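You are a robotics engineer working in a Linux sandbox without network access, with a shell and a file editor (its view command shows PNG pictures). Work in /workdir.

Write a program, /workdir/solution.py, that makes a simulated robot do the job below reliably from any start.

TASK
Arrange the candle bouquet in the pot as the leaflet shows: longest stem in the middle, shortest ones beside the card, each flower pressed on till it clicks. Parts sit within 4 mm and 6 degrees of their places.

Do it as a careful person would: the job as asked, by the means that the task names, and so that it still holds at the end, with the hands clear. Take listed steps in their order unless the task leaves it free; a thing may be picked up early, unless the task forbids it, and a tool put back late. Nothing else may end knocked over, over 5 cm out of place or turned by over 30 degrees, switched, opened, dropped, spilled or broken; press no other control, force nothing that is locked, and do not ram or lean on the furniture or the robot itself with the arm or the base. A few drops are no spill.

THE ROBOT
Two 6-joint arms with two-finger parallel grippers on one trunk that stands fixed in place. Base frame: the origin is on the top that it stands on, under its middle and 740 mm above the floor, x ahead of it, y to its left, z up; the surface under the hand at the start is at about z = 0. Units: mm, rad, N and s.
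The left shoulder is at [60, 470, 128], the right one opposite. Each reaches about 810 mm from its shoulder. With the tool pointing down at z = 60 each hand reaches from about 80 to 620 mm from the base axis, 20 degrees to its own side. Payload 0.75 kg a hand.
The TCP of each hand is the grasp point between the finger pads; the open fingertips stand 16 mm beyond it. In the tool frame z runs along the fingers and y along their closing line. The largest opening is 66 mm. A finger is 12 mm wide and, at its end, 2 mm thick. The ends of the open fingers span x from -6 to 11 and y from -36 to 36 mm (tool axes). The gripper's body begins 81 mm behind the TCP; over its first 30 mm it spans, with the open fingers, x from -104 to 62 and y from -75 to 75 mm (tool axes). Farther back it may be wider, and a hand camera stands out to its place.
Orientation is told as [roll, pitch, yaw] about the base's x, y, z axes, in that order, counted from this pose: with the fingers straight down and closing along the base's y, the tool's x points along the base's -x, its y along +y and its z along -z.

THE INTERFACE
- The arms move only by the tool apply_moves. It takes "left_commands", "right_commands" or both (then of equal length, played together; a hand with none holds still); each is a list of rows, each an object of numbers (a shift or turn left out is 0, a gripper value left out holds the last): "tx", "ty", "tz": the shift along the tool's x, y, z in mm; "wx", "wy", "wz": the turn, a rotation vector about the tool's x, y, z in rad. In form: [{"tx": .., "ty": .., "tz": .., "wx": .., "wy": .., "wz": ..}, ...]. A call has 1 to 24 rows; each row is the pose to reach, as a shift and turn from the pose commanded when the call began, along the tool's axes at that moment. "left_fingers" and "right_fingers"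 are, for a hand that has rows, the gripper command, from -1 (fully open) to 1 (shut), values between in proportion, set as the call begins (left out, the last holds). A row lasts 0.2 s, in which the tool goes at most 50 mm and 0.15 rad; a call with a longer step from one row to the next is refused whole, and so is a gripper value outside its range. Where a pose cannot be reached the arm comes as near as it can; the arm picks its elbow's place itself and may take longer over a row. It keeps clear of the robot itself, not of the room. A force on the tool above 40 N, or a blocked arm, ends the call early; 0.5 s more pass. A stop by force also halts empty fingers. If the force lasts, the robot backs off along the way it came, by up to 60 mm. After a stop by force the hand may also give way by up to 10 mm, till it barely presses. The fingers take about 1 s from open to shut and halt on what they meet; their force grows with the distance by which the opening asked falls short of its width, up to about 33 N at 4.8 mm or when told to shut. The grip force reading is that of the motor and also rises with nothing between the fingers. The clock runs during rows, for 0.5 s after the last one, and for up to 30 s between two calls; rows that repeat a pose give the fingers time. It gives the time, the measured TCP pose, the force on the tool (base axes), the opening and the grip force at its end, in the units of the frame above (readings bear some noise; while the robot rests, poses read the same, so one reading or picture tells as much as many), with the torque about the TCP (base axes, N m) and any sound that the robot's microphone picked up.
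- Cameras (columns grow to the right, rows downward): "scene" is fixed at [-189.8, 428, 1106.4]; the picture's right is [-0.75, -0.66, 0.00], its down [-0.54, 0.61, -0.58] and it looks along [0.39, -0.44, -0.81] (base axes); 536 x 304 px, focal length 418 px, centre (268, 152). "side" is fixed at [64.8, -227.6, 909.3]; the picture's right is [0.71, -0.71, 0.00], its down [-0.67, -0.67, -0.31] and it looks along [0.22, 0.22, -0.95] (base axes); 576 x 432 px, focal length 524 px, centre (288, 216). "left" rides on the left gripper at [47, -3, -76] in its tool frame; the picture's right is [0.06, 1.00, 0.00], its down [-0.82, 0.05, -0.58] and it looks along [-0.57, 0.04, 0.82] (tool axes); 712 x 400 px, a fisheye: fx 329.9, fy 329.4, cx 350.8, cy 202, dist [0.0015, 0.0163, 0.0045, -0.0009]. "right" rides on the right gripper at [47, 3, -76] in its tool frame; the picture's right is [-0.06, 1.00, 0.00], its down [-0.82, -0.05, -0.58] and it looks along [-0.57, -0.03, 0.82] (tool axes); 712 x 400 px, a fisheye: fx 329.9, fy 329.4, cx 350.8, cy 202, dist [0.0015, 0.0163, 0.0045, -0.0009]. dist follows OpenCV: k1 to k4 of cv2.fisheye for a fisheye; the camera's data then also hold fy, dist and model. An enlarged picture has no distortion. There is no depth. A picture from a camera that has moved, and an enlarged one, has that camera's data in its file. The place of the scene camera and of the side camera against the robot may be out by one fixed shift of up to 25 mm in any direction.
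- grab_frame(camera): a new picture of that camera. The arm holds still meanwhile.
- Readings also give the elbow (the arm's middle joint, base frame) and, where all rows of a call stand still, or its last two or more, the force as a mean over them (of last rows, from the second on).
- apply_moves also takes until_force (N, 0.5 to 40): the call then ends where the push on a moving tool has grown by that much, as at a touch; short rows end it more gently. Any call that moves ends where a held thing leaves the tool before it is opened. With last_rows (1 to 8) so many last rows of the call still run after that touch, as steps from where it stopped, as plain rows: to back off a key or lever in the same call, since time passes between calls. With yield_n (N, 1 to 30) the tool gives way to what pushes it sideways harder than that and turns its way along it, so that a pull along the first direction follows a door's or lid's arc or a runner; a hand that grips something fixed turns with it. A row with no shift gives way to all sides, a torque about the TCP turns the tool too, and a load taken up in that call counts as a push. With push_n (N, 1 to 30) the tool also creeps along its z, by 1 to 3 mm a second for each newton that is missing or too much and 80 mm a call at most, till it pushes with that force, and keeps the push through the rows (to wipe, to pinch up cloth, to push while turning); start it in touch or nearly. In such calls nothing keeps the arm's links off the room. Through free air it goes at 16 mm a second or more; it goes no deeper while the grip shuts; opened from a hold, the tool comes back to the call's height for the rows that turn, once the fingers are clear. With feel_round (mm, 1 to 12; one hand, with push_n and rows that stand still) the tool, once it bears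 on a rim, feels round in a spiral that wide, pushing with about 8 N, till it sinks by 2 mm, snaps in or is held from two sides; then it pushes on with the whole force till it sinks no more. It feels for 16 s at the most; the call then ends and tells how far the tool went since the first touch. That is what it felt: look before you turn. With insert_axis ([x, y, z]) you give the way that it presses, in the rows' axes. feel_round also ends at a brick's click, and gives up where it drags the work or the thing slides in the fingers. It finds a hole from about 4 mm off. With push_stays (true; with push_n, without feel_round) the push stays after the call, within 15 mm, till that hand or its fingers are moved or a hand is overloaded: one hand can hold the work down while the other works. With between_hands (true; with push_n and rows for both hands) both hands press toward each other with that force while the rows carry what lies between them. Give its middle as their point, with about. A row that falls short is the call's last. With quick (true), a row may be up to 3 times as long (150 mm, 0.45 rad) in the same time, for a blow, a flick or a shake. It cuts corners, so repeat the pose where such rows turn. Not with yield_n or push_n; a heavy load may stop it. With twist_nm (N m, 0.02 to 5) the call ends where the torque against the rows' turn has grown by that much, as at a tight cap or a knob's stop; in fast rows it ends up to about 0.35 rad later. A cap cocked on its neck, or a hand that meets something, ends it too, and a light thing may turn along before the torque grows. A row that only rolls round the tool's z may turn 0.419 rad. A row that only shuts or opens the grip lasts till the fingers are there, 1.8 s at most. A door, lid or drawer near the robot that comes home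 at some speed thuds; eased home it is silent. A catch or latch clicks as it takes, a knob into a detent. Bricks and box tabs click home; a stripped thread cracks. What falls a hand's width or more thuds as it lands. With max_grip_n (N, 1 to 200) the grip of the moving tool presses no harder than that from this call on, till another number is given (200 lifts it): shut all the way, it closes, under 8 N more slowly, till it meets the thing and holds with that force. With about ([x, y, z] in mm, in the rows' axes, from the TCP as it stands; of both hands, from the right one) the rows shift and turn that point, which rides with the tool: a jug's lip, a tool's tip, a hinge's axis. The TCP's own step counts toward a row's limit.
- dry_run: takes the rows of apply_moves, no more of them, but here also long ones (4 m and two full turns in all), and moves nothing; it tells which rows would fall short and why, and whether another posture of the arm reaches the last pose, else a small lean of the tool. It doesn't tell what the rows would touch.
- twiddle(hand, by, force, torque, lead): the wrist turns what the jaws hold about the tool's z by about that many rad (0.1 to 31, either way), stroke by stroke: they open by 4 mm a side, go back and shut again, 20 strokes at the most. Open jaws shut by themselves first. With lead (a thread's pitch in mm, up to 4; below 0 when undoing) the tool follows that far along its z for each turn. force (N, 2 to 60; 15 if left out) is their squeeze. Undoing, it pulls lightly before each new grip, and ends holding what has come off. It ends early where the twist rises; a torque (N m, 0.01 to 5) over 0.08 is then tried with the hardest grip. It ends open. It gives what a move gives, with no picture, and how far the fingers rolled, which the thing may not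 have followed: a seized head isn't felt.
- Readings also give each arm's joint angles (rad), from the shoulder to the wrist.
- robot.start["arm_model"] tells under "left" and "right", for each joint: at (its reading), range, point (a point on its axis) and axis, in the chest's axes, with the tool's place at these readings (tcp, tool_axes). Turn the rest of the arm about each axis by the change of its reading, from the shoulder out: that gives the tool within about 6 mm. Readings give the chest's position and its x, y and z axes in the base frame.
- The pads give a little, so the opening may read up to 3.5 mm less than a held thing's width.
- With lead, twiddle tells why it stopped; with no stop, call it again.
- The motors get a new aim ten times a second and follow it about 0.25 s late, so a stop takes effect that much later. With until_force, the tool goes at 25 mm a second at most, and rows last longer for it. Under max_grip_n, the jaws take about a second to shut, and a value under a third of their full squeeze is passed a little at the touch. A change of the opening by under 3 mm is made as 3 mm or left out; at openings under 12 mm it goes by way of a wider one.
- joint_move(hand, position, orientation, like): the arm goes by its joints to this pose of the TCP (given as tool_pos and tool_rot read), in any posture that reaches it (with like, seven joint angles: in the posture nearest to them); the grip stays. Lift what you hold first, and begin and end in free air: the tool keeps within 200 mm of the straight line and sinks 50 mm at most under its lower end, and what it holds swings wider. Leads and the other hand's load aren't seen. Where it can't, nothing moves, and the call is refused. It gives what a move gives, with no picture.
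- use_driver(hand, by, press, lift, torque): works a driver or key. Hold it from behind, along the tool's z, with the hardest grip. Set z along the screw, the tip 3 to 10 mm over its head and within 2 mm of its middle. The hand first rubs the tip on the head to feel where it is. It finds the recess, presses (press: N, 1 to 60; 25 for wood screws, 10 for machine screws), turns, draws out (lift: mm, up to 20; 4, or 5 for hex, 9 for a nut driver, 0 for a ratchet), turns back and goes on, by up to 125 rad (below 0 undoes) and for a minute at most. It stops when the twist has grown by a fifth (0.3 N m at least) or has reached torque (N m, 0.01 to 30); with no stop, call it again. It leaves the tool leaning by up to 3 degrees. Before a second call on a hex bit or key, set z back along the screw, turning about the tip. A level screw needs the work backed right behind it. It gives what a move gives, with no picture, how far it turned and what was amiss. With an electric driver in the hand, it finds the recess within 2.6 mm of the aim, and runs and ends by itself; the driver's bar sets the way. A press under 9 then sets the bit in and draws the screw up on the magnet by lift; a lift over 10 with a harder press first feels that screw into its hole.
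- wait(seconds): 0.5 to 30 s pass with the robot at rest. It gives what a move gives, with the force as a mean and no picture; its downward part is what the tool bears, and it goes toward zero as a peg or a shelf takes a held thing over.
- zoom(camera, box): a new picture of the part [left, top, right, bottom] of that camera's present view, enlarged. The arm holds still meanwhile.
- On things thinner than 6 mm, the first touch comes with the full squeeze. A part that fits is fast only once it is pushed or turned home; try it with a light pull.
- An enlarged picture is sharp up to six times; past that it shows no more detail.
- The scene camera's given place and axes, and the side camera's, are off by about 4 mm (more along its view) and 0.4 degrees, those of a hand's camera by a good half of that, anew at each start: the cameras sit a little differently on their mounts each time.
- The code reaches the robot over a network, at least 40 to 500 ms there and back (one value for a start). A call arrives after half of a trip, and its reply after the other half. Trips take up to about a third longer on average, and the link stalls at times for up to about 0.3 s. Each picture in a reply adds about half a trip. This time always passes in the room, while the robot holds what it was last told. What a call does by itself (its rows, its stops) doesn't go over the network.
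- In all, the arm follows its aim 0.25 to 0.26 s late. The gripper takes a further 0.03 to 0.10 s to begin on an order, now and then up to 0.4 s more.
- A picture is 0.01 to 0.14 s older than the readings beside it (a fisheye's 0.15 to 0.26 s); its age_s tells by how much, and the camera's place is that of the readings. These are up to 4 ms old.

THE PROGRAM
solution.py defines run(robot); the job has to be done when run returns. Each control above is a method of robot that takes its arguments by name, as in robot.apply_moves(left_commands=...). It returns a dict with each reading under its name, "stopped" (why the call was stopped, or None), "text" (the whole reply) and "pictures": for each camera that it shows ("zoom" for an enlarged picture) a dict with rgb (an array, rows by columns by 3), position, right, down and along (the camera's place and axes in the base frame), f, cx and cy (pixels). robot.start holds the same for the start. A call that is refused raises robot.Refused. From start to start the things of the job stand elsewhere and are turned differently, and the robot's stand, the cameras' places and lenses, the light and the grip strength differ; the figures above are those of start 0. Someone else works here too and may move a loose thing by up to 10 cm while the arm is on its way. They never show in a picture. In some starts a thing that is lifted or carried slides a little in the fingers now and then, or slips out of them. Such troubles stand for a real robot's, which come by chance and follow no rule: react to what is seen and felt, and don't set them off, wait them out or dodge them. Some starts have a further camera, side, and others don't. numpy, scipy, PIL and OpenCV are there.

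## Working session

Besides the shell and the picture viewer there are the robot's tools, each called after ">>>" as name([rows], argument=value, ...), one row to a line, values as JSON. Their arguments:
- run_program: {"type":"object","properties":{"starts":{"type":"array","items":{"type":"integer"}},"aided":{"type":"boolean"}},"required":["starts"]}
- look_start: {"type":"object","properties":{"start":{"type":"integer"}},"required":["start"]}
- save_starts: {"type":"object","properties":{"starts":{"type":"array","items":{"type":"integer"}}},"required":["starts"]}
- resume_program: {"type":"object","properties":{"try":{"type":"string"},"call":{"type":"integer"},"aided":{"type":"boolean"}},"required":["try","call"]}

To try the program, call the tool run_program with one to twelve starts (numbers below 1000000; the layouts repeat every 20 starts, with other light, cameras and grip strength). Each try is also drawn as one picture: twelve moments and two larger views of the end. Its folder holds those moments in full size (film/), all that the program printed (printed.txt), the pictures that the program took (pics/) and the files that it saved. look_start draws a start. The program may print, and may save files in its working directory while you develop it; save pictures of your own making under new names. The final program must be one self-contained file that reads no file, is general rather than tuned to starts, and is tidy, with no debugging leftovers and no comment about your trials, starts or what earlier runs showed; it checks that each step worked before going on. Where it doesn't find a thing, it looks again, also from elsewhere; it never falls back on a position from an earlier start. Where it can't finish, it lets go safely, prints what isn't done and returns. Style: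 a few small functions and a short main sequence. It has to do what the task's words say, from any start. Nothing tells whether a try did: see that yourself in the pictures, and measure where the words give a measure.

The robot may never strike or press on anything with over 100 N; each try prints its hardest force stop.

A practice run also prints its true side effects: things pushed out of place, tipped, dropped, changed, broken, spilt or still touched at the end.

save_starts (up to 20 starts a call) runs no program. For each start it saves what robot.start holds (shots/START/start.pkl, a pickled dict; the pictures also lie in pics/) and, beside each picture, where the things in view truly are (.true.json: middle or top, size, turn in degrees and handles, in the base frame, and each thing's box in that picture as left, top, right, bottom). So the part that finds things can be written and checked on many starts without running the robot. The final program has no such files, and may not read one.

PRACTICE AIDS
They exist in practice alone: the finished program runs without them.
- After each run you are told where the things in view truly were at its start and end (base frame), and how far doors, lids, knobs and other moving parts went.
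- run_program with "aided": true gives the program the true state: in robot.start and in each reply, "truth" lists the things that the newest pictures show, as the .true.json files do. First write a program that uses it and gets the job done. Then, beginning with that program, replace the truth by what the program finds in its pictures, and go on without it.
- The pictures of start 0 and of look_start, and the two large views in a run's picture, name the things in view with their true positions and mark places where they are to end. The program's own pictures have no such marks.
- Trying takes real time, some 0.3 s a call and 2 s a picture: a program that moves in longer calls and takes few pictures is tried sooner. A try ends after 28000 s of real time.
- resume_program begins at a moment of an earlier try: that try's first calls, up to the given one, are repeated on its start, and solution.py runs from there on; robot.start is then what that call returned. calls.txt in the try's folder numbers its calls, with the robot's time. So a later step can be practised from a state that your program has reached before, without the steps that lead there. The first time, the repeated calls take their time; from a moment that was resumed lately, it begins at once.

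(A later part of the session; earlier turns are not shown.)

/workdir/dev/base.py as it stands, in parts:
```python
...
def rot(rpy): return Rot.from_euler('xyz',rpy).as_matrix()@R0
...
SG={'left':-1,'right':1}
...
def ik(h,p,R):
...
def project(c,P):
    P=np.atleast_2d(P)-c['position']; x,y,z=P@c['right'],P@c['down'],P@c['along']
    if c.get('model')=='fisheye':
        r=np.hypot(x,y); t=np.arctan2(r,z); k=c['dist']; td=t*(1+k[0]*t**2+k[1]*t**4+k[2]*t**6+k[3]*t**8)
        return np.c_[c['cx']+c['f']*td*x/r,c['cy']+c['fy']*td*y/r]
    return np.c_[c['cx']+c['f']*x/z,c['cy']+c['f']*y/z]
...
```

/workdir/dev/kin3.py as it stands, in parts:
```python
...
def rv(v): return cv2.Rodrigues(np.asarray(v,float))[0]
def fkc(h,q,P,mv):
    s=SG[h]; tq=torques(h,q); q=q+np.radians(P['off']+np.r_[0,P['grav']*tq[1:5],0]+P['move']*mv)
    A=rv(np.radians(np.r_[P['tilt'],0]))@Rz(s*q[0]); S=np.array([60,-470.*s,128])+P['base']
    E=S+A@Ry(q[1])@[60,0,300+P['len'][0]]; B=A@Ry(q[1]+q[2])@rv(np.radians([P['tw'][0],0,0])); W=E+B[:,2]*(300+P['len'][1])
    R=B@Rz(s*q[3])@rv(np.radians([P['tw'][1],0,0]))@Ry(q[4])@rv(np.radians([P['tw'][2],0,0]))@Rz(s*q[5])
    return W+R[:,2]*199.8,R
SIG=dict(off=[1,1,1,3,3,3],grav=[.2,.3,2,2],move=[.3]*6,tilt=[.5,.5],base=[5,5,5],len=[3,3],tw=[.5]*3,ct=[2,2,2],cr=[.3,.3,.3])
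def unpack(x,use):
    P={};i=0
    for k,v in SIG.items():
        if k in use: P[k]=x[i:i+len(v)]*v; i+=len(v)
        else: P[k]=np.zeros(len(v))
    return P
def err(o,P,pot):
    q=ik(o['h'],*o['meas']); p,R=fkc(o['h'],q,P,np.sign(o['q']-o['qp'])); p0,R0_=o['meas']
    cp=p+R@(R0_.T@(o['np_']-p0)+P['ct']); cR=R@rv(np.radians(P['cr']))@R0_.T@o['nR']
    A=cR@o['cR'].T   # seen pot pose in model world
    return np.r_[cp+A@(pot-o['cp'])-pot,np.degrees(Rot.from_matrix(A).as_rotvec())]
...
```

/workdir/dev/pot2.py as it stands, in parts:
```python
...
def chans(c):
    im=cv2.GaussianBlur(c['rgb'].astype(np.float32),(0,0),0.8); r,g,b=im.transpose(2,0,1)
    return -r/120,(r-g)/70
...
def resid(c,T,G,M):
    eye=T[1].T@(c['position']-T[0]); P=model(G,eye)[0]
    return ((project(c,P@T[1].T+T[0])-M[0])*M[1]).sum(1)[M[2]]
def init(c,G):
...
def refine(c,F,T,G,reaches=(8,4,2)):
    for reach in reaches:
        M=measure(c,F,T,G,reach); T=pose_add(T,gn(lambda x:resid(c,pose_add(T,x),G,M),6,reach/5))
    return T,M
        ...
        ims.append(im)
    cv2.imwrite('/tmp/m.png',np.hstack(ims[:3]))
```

```bash
cd /workdir; cat > /tmp/t.py <<'E'
import sys; sys.path.insert(0,'dev')
from kin3 import *
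O=pickle.load(open('runs/005_start5/poses.pkl','rb')); pot=[385,36,75]
for i,o in enumerate(O): o['qp']=O[i-1]['q']
Q=[o for o in O if o['h']=='right']; use=['off','ct','cr','base','grav','move']; n=sum(len(SIG[k]) for k in use)
f=lambda x:np.r_[np.concatenate([(err(o,unpack(x,use),np.array(pot)))/[.7,.7,.7,.2,.2,.2] for o in Q]),x]
x=gn(f,n,2,6); P=unpack(x,use)
for o in Q: print(err(o,P,np.array(pot)),o['q'],np.sign(o['q']-o['qp']).astype(int),o['F'])
E
python3 /tmp/t.py
```

```text
[-0.43  0.09  0.17  0.11 -0.11  0.71] [ 0.9   0.61  0.76  0.14  1.56 -0.58] [ 1  1 -1 -1 -1  1] [-3.3, -5.2, -1.5]
[-2.3   0.74  1.82  0.55 -0.31 -0.67] [ 1.3   0.41  1.08 -0.39  1.44  1.05] [ 1 -1  1 -1 -1  1] [3.7, 14.2, 3.4]
[ 0.82 -0.31  0.77  0.03  0.06  0.19] [ 0.85  0.38  1.21  0.23  1.23 -0.62] [-1 -1  1  1 -1 -1] [7.2, 8.6, 1.4]
[ 0.77 -1.12 -0.47 -0.12  0.1  -0.23] [ 1.29  0.47  1.01 -0.42  1.45  1.13] [ 1  1 -1 -1  1  1] [-3.0, -11.5, -4.5]
[-0.65  0.69 -0.04  0.02 -0.1  -0.18] [ 0.8   0.58  0.86  0.3   1.49 -0.95] [-1  1 -1  1  1 -1] [-6.1, -6.0, -1.7]
[-1.42  1.09  0.68  0.26 -0.16 -0.73] [ 1.18  0.58  0.75 -0.24  1.62  0.88] [ 1  1 -1 -1  1  1] [-5.3, -12.9, -5.5]
[ 0.52 -0.24 -0.42 -0.17 -0.07  0.7 ] [ 1.1   0.55  0.91 -0.23  1.4  -1.54] [-1 -1  1  1 -1 -1] [7.3, 13.7, 3.1]
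[ 0.27  1.02  0.2   0.01 -0.26  0.26] [ 0.97  0.56  0.7   0.02  1.68 -0.15] [-1  1 -1  1  1  1] [0.0, 0.8, 1.7]
[-1.43 -0.07  0.26  0.2   0.02 -0.53] [ 1.29  0.53  0.85 -0.37  1.59  1.09] [ 1 -1  1 -1 -1  1] [4.0, 15.3, 5.1]
[ 1.69  0.08 -2.36  0.33  0.14  0.47] [ 1.15  0.4   1.19 -0.25  1.25  0.65] [-1 -1  1  1 -1 -1] [5.2, 11.5, 2.1]
[ 0.61  0.54  0.48 -0.05  0.13  0.13] [ 1.23  0.37  1.19 -0.34  1.31  0.87] [ 1 -1  1 -1  1  1] [0.8, 2.3, -4.3]
[ 0.3   0.27  0.01 -0.    0.18  0.04] [ 0.96  0.23  1.45  0.06  1.02 -0.14] [-1 -1  1  1 -1 -1] [6.0, 9.5, 2.0]
[-0.79 -0.    3.93  0.52  0.19  0.37] [ 0.59  0.23  1.44  0.57  1.21 -1.2 ] [-1  1 -1  1  1 -1] [-3.9, -3.2, -3.6]
[ 0.55 -0.29 -0.06 -0.42 -0.14 -0.06] [ 0.87  0.17  1.54  0.2   0.95 -0.74] [ 1 -1  1 -1 -1  1] [4.8, 6.2, -0.6]
[ 0.78  0.05  0.15 -0.32 -0.23  0.14] [0.8  0.42 1.08 0.35 1.4  0.16] [-1  1 -1  1  1  1] [-8.1, -7.7, -4.8]
[ 0.32 -1.14  2.24 -0.1   0.08 -0.24] [ 0.96  0.39  0.96  0.04  1.55 -0.12] [ 1 -1 -1 -1  1 -1] [1.0, 2.1, -3.0]
[ 0.27  0.33 -1.21  0.28  0.01  0.44] [ 0.69  0.56  0.89  0.45  1.51 -1.33] [-1  1 -1  1 -1 -1] [-9.4, -8.2, -4.0]
[-0.49 -1.   -0.54 -0.29  0.01  0.13] [ 0.89  0.22  1.37  0.16  1.16 -0.38] [ 1 -1  1 -1 -1  1] [7.8, 8.8, 2.3]
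[  0.39  -0.14 -12.07  -0.65   0.45  -0.62] [ 0.84  0.72  0.36  0.17  1.91 -0.72] [-1  1 -1  1  1 -1] [8.1, 9.6, 3.7]
[-0.4  -0.02 -0.58  0.19 -0.1  -0.26] [ 1.17  0.44  1.06 -0.25  1.39  0.74] [ 1 -1  1 -1 -1  1] [5.5, 13.1, 1.9]
[ 0.93 -0.6  -1.01 -0.14  0.04 -0.04] [ 1.33  0.44  1.02 -0.43  1.5   1.14] [ 1 -1 -1 -1  1  1] [-1.0, -3.6, -3.7]
[-0.59  0.53  0.39 -0.11  0.12 -0.23] [ 0.85  0.38  1.16  0.21  1.3  -0.59] [-1 -1  1  1 -1 -1] [8.3, 8.7, 2.1]
[-1.82 -0.41  0.05  0.52 -0.46 -0.87] [ 0.96  0.14  1.57  0.07  0.93 -0.14] [ 1 -1  1 -1 -1  1] [5.4, 7.8, 0.8]
[-0.33 -0.21 -0.63 -0.02  0.26  0.14] [ 1.19  0.6   0.72 -0.27  1.64  0.95] [ 1  1 -1 -1  1  1] [-5.2, -13.5, -5.4]
[-0.76 -0.65 -0.18 -0.27 -0.37  0.29] [ 1.45  0.24  1.55 -0.8   1.2   0.43] [ 1 -1  1 -1 -1 -1] [0.7, 9.7, 0.2]
[ 0.39  0.57  0.04 -0.06 -0.04 -0.39] [ 0.68  0.4   1.07  0.42  1.44 -1.09] [-1  1 -1  1  1 -1] [-9.1, -6.7, -4.5]
```

```bash
cd /workdir; cat > /tmp/t.py <<'E'
import sys; sys.path.insert(0,'dev')
from kin3 import *
np.set_printoptions(precision=4)
for h in SG:
    M=[];T=[]
    for s in range(20):
        d=pickle.load(open(f'shots/{s}/start.pkl','rb')); c=d['pictures'][h]; R=rot(d[h+'_tool_rot'])
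        M.append(R.T@np.c_[c['right'],c['down'],c['along']]); T.append(np.r_[R.T@(c['position']-d[h+'_tool_pos']),c['f'],c['cx'],c['cy'],c['dist']])
    print(h,np.mean(M,0),np.std(M,0).max(),np.mean(T,0),np.std(T,0))
    mount=Rot.from_matrix(np.mean(M,0)).as_matrix(),np.mean(T,0)[:3]
    np.set_printoptions(precision=2)
    for run,pot in(('runs/005_start3',[355,-20,75]),('runs/005_start5',[385,36,75])):
        O=pickle.load(open(run+'/poses.pkl','rb'))
        for i,o in enumerate(O): o['qp']=O[i-1]['q']
        Q=[o for o in O if o['h']==h]; dd=[]
        for o in Q:
            R=o['nR']@mount[0].T; p=o['np_']-R@mount[1]; dd.append(np.linalg.norm(p-o['meas'][0])); o['meas']=p,R
        print(np.array(dd))
        for use in (['off','ct','cr','base','grav'],['off','ct','cr','base','grav','move']):
            n=sum(len(SIG[k]) for k in use)
            f=lambda x:np.r_[np.concatenate([(err(o,unpack(x,use),np.array(pot)))/[.7,.7,.7,.2,.2,.2] for o in Q]),x]
            x=gn(f,n,2,6); P=unpack(x,use); r=np.array([err(o,P,np.array(pot)) for o in Q]); print(r.std(0),' '.join(f'{k}{P[k]}' for k in use))
    np.set_printoptions(precision=4)
E
python3 /tmp/t.py
```

```text
left [[ 0.0598 -0.8166 -0.5741]
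 [ 0.9982  0.0487  0.0346]
 [-0.0003 -0.5752  0.818 ]] 0.0013373953112504752 [ 47.1345  -2.7647 -75.752  329.9    350.8    202.       0.0015   0.0163   0.0045  -0.0009] [0.3902 0.3573 0.3416 0.     0.     0.     0.     0.     0.     0.    ]
[0.91 1.03 0.6  0.86 0.6  0.46 0.64 0.61 0.8  0.78 0.69 0.88 1.14 0.65 1.12 0.52 0.7  0.35 0.73 0.75 0.42 0.82 1.34 0.79 0.9 ]
[0.77 0.53 0.73 0.23 0.18 0.21] off[-0.53 -0.22 -0.01  1.56  0.6  -0.32] ct[ 0.73  0.13 -0.21] cr[ 0.01 -0.07 -0.  ] base[4.68 3.04 1.57] grav[0.03 0.07 0.53 0.63]
[0.64 0.5  0.68 0.23 0.16 0.16] off[-0.51 -0.02 -0.02  1.58  0.71 -0.33] ct[ 0.56  0.13 -0.56] cr[ 0.01 -0.06  0.  ] base[4.85 3.24 0.39] grav[-0.    0.04  0.22  0.6 ] move[-0.    0.01 -0.03 -0.12 -0.05 -0.15]
[0.77 0.31 0.5  0.47 0.26 0.48 0.94 0.73 0.59 0.29 0.7  0.65 0.71 0.48 0.53 0.52 0.27 0.58 0.41 0.34 0.72 0.45 0.57 0.32 0.29]
[0.56 0.56 0.6  0.17 0.11 0.22] off[-1.28  0.04 -0.48  2.3  -1.24  1.92] ct[2.82 0.77 0.71] cr[-0.01  0.12 -0.03] base[-9.74 -0.63  0.81] grav[0.01 0.03 0.66 0.57]
[0.54 0.54 0.49 0.16 0.12 0.16] off[-1.27  0.14 -0.5   2.33 -1.14  1.9 ] ct[2.55 0.62 0.51] cr[-0.03  0.14 -0.03] base[-9.51 -0.57 -0.1 ] grav[-0.01  0.03  0.57  0.55] move[ 0.02  0.05  0.01 -0.02 -0.   -0.12]
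right [[-0.0599 -0.8166 -0.574 ]
 [ 0.9982 -0.0491 -0.0343]
 [-0.0002 -0.5751  0.8181]] 0.0011884609732024914 [ 46.8877   3.0313 -75.5834 329.9    350.8    202.       0.0015   0.0163   0.0045  -0.0009] [1.0418 0.9645 0.1299 0.     0.     0.     0.     0.     0.     0.    ]
[1.32 1.08 1.44 1.61 1.6  1.12 1.35 1.53 2.17 1.23 1.84 1.3  1.54 1.58 1.03 1.69 1.37 1.78 1.41 0.81 1.31 1.6  2.17 1.53 1.59 1.3 ]
[0.81 0.65 0.81 0.21 0.26 0.4 ] off[ 1.22  0.43  0.26 -3.89 -3.05 -1.73] ct[-0.2   1.42  3.8 ] cr[-0.05 -0.36 -0.04] base[-9.79  1.48  4.49] grav[-0.04 -0.03  0.81  0.53]
[0.69 0.65 0.71 0.18 0.23 0.28] off[ 1.14  0.37 -0.   -3.9  -2.8  -1.79] ct[-0.08  1.52  2.87] cr[-0.05 -0.33 -0.04] base[-9.81  2.43  1.81] grav[-0.04 -0.02  0.5   0.6 ] move[-0.03  0.02 -0.03 -0.17 -0.05 -0.28]
[1.44 1.77 1.28 1.66 1.14 1.39 1.3  1.36 1.19 1.47 1.6  1.68 0.88 1.1  1.22 1.93 1.26 1.78 2.38 1.48 1.27 1.25 1.79 1.53 1.6  1.39]
[0.96 0.77 2.71 0.36 0.23 0.61] off[ 1.36  0.52  0.06 -2.46 -1.47  0.57] ct[-2.43  0.16  5.75] cr[-0.14 -0.22  0.  ] base[-0.   -3.23  9.58] grav[-0.01  0.01  1.04  0.69]
[0.92 0.59 2.63 0.29 0.2  0.42] off[ 1.15  0.57 -0.28 -2.45 -0.96  0.43] ct[-2.68 -0.12  2.2 ] cr[-0.18 -0.23  0.  ] base[-0.96 -0.9   2.36] grav[-0.03 -0.05  0.7   1.12] move[-0.1  -0.05 -0.15 -0.21 -0.16 -0.49]
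```

```bash
cd /workdir; cat > /tmp/t.py <<'E'
import sys; sys.path.insert(0,'dev')
from kin3 import *
G=dict(c=4,a1=38.,b1=-20,a2=34.,b2=32.,s=-46.,r=3.78,d=1.83,sw=5.3,st=2.3,sd=1.3,rim=3.3,Rb=61.87,zb=72.6)
log=pickle.load(open('runs/005_start5/log.pkl','rb'))['log']
for i in (26+12,26+17,26+18,26+19):
    l=log[i]; c=l['z']; T=init(c,G); T,M=refine(c,chans(c),T,G,(8,4,2,2)); r=resid(c,T,G,M); print(np.median(abs(r)),c['age_s'],l['q'],l['meas'][0],l['cmd'][0],c['position'],T[0])
E
python3 /tmp/t.py; grep -n "" runs/005_start5/calls.txt | sed -n 88,96p
```

```text
0.12255372005004858 0.229 [ 0.59  0.23  1.44  0.57  1.21 -1.2 ] [ 401.5 -117.   215.3] [ 402.41 -114.7   218.26] [ 406.2 -199.8  249.9] [382.14  35.3   87.19]
0.10681452849296642 0.253 [ 0.89  0.22  1.37  0.16  1.16 -0.38] [353.  -64.4 221.1] [351.86 -65.67 227.24] [ 326.5 -134.7  270.5] [380.02  30.04  73.06]
0.12687475610885646 0.231 [ 0.84  0.72  0.36  0.17  1.91 -0.72] [394.3 -48.6 260.5] [392.88 -49.63 267.13] [ 396.5 -111.7  322.3] [377.58  30.53  64.94]
0.09530835905549317 0.253 [ 1.17  0.44  1.06 -0.25  1.39  0.74] [312.3  -0.1 207.7] [311.82  -1.17 216.02] [247.6 -27.7 261.9] [378.31  27.9   67.6 ]
88:88 109.8 s apply_moves
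89:89 109.8 s zoom
90:90 111.9 s apply_moves
91:91 111.9 s zoom
92:92 113.7 s apply_moves
93:93 113.8 s zoom
94:94 116.4 s apply_moves
95:95 116.5 s zoom
96:96 117.7 s apply_moves
```

```bash
cd /workdir; cat > /tmp/t.py <<'E'
import sys; sys.path.insert(0,'dev')
from kin3 import *
log=pickle.load(open('runs/006_start3/log.pkl','rb'))
cal={'left':dict(off=[-0.51,-0.02,-0.02,1.58,0.71,-0.33],ct=[0.56,0.13,-0.56],cr=[0.01,-0.06,0.],base=[4.85,3.24,0.39],grav=[0,0.04,0.22,0.6]),
'right':dict(off=[1.14,0.37,0,-3.9,-2.8,-1.79],ct=[-0.08,1.52,2.87],cr=[-0.05,-0.33,-0.04],base=[-9.81,2.43,1.81],grav=[-0.04,-0.02,0.5,0.6])}
for h in cal: cal[h]={k:np.array(cal[h].get(k,np.zeros(len(v)))) for k,v in SIG.items()}
M=Rot.from_matrix([[-0.0599,-0.8166,-0.574],[0.9982,-0.0491,-0.0343],[-0.0002,-0.5751,0.8181]]).as_matrix()
def fix(c):
    R=np.c_[c['right'],c['down'],c['along']]@M.T; p=c['position']-R@[47,3,-75.6]
    p,R=fkc('right',ik('right',p,R),cal['right'],np.zeros(6)); C=R@rv(np.radians(cal['right']['cr']))@M
    return dict(c,position=p+R@([47,3,-75.6]+cal['right']['ct']),right=C[:,0],down=C[:,1],along=C[:,2])
out=[]
for l,ax,off in((log[0],0,-35),(log[2],1,0)):
    p,R=fkc('left',ik('left',*l['L']),cal['left'],np.zeros(6)); print(l['gap'])
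    for key,s,(u0,u1,z0,z1),of in(('z',3,(-140,100,-240,40),off*0.5),('z2',8,(-45,45,-80,25),off)):
        if ax==1 and key=='z': u0,u1=-120,120
        u,z=np.meshgrid(np.arange(u0,u1,1/s),np.arange(z0,z1,1/s)); X=np.zeros(u.shape+(3,)); X[...,ax]=u; X[...,1-ax]=of if ax==0 else (20 if key=='z' else 10); X[...,2]=z
        c=fix(l[key]); uv=project(c,X.reshape(-1,3)@R.T+p).reshape(u.shape+(2,)).astype(np.float32)
        im=(255*(cv2.remap(c['rgb'],uv[...,0],uv[...,1],1)/255)**0.5).astype(np.uint8)[:,:,::-1].copy(); g=20 if key=='z' else 10
        for a in range(-240,140,g):
            cv2.line(im,((a-u0)*s,0),((a-u0)*s,999),(0,0,255) if a==0 else (255,128,0),1); cv2.line(im,(0,(a-z0)*s),(999,(a-z0)*s),(0,0,255) if a==0 else (255,128,0),1)
            cv2.putText(im,str(a),((a-u0)*s,12),0,.4,(0,0,255)); cv2.putText(im,str(a),(0,(a-z0)*s),0,.4,(0,0,255))
        out.append(im)
cv2.imwrite('/tmp/m.png',np.vstack([np.hstack(out[:2]),np.hstack(out[2:])]))
E
python3 /tmp/t.py
```

```text
66.0
7.7
```

View /tmp/m.png

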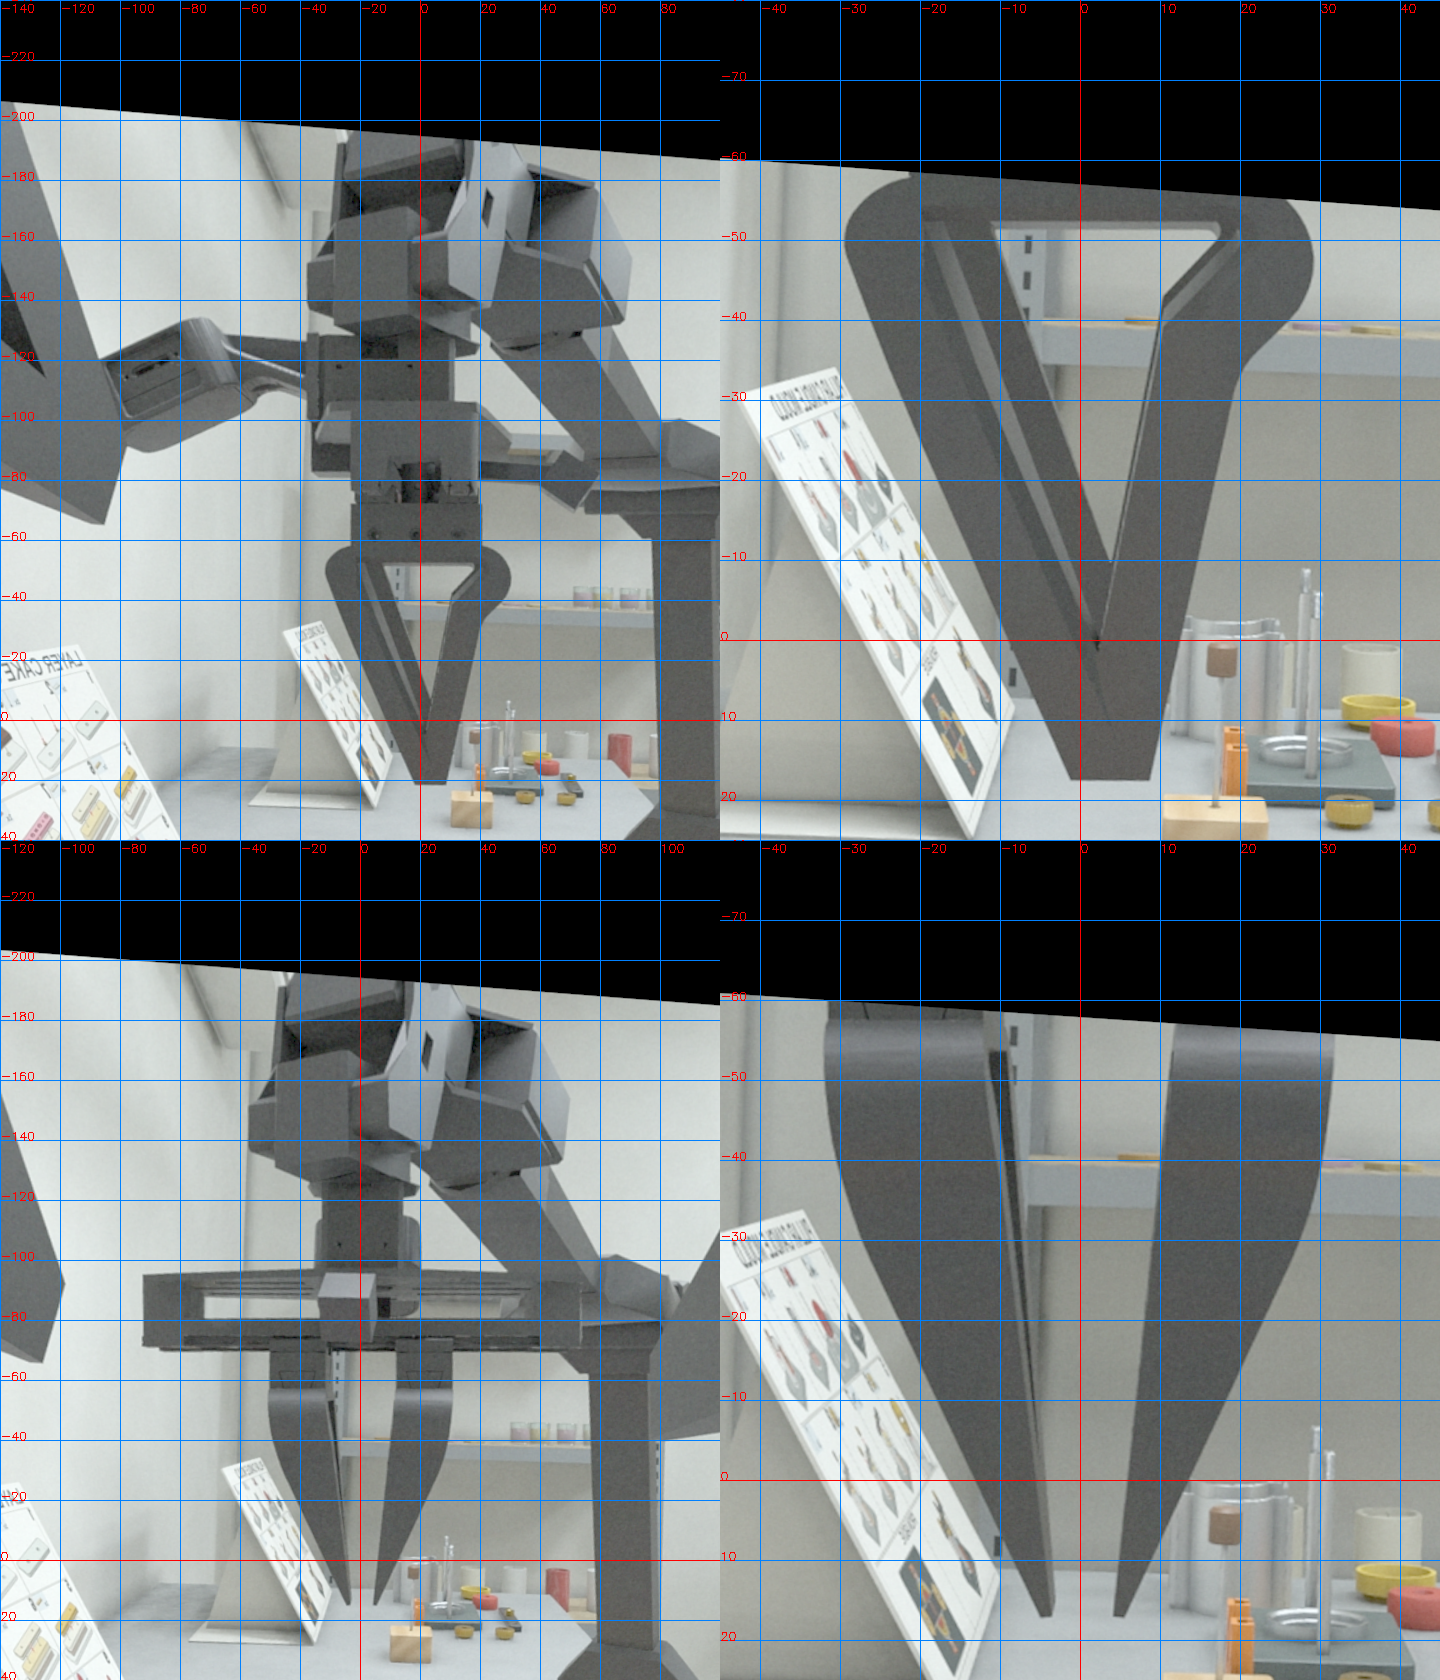

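```bash
cd /workdir
cat > /tmp/t.py <<'E'
import json,pickle,cv2,numpy as np
np.set_printoptions(precision=2,suppress=True,linewidth=200)
plot=np.full((800,800,3),255,np.uint8); col={'pot':(0,80,255),'block':(60,140,200),'peony':(200,100,255),'tulip':(255,0,140),'rose':(0,200,220),'stem':(0,150,0),'pick':(0,0,0)}
W=[]
for s in range(20):
    d=pickle.load(open(f'shots/{s}/start.pkl','rb'))
    for h in('left','right'):
        im=cv2.GaussianBlur(d['pictures'][h]['rgb'].astype(np.float32),(0,0),1.0); L=np.log(im+6); ch=np.dstack([L[...,0]-L[...,1],L[...,2]-L[...,1]])
        top=ch[:140,60:-60].reshape(-1,2); w=np.median(top,0)
        for _ in range(3): w=np.median(top[np.linalg.norm(top-w,axis=1)<0.15],0)
        W.append(np.r_[w,np.median(im[:140,60:-60]),np.median(im[300:340,100:140]),np.percentile(im[180:380,470:560],90)]); ch-=w
        for t in json.load(open(f'shots/{s}/pics/000_{h}.true.json'))['things']:
            k=[k for k in col if k in t['name'].split()][-1:] if 'block' not in t['name'] else ['block']
            if not k: continue
            l,u,r,b=t['box']; m=0.3 if k[0]!='stem' else 0.4
            P=ch[int(u+m*(b-u)):int(b-m*(b-u))+1,int(l+m*(r-l)):int(r-m*(r-l))+1].reshape(-1,2)
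            for p in P[np.random.randint(len(P),size=60)] if len(P) else []: cv2.circle(plot,(int(400+300*p[0]),int(250-300*p[1])),1,col[k[0]],-1)
for v in np.arange(-1.5,1.5,.25):
    cv2.line(plot,(int(400+300*v),0),(int(400+300*v),800),(200,200,200)); cv2.line(plot,(0,int(250-300*v)),(800,int(250-300*v)),(200,200,200)); cv2.putText(plot,str(v),(int(400+300*v),12),0,.4,0); cv2.putText(plot,str(v),(0,int(250-300*v)),0,.4,0)
cv2.imwrite('/tmp/m.png',plot); W=np.array(W); print(W.min(0),W.max(0))
E
python3 /tmp/t.py
```

```text
Traceback (most recent call last):
  File "/tmp/t.py", line 15, in <module>
    l,u,r,b=t['box']; m=0.3 if k[0]!='stem' else 0.4
            ~^^^^^^^
KeyError: 'box'
```

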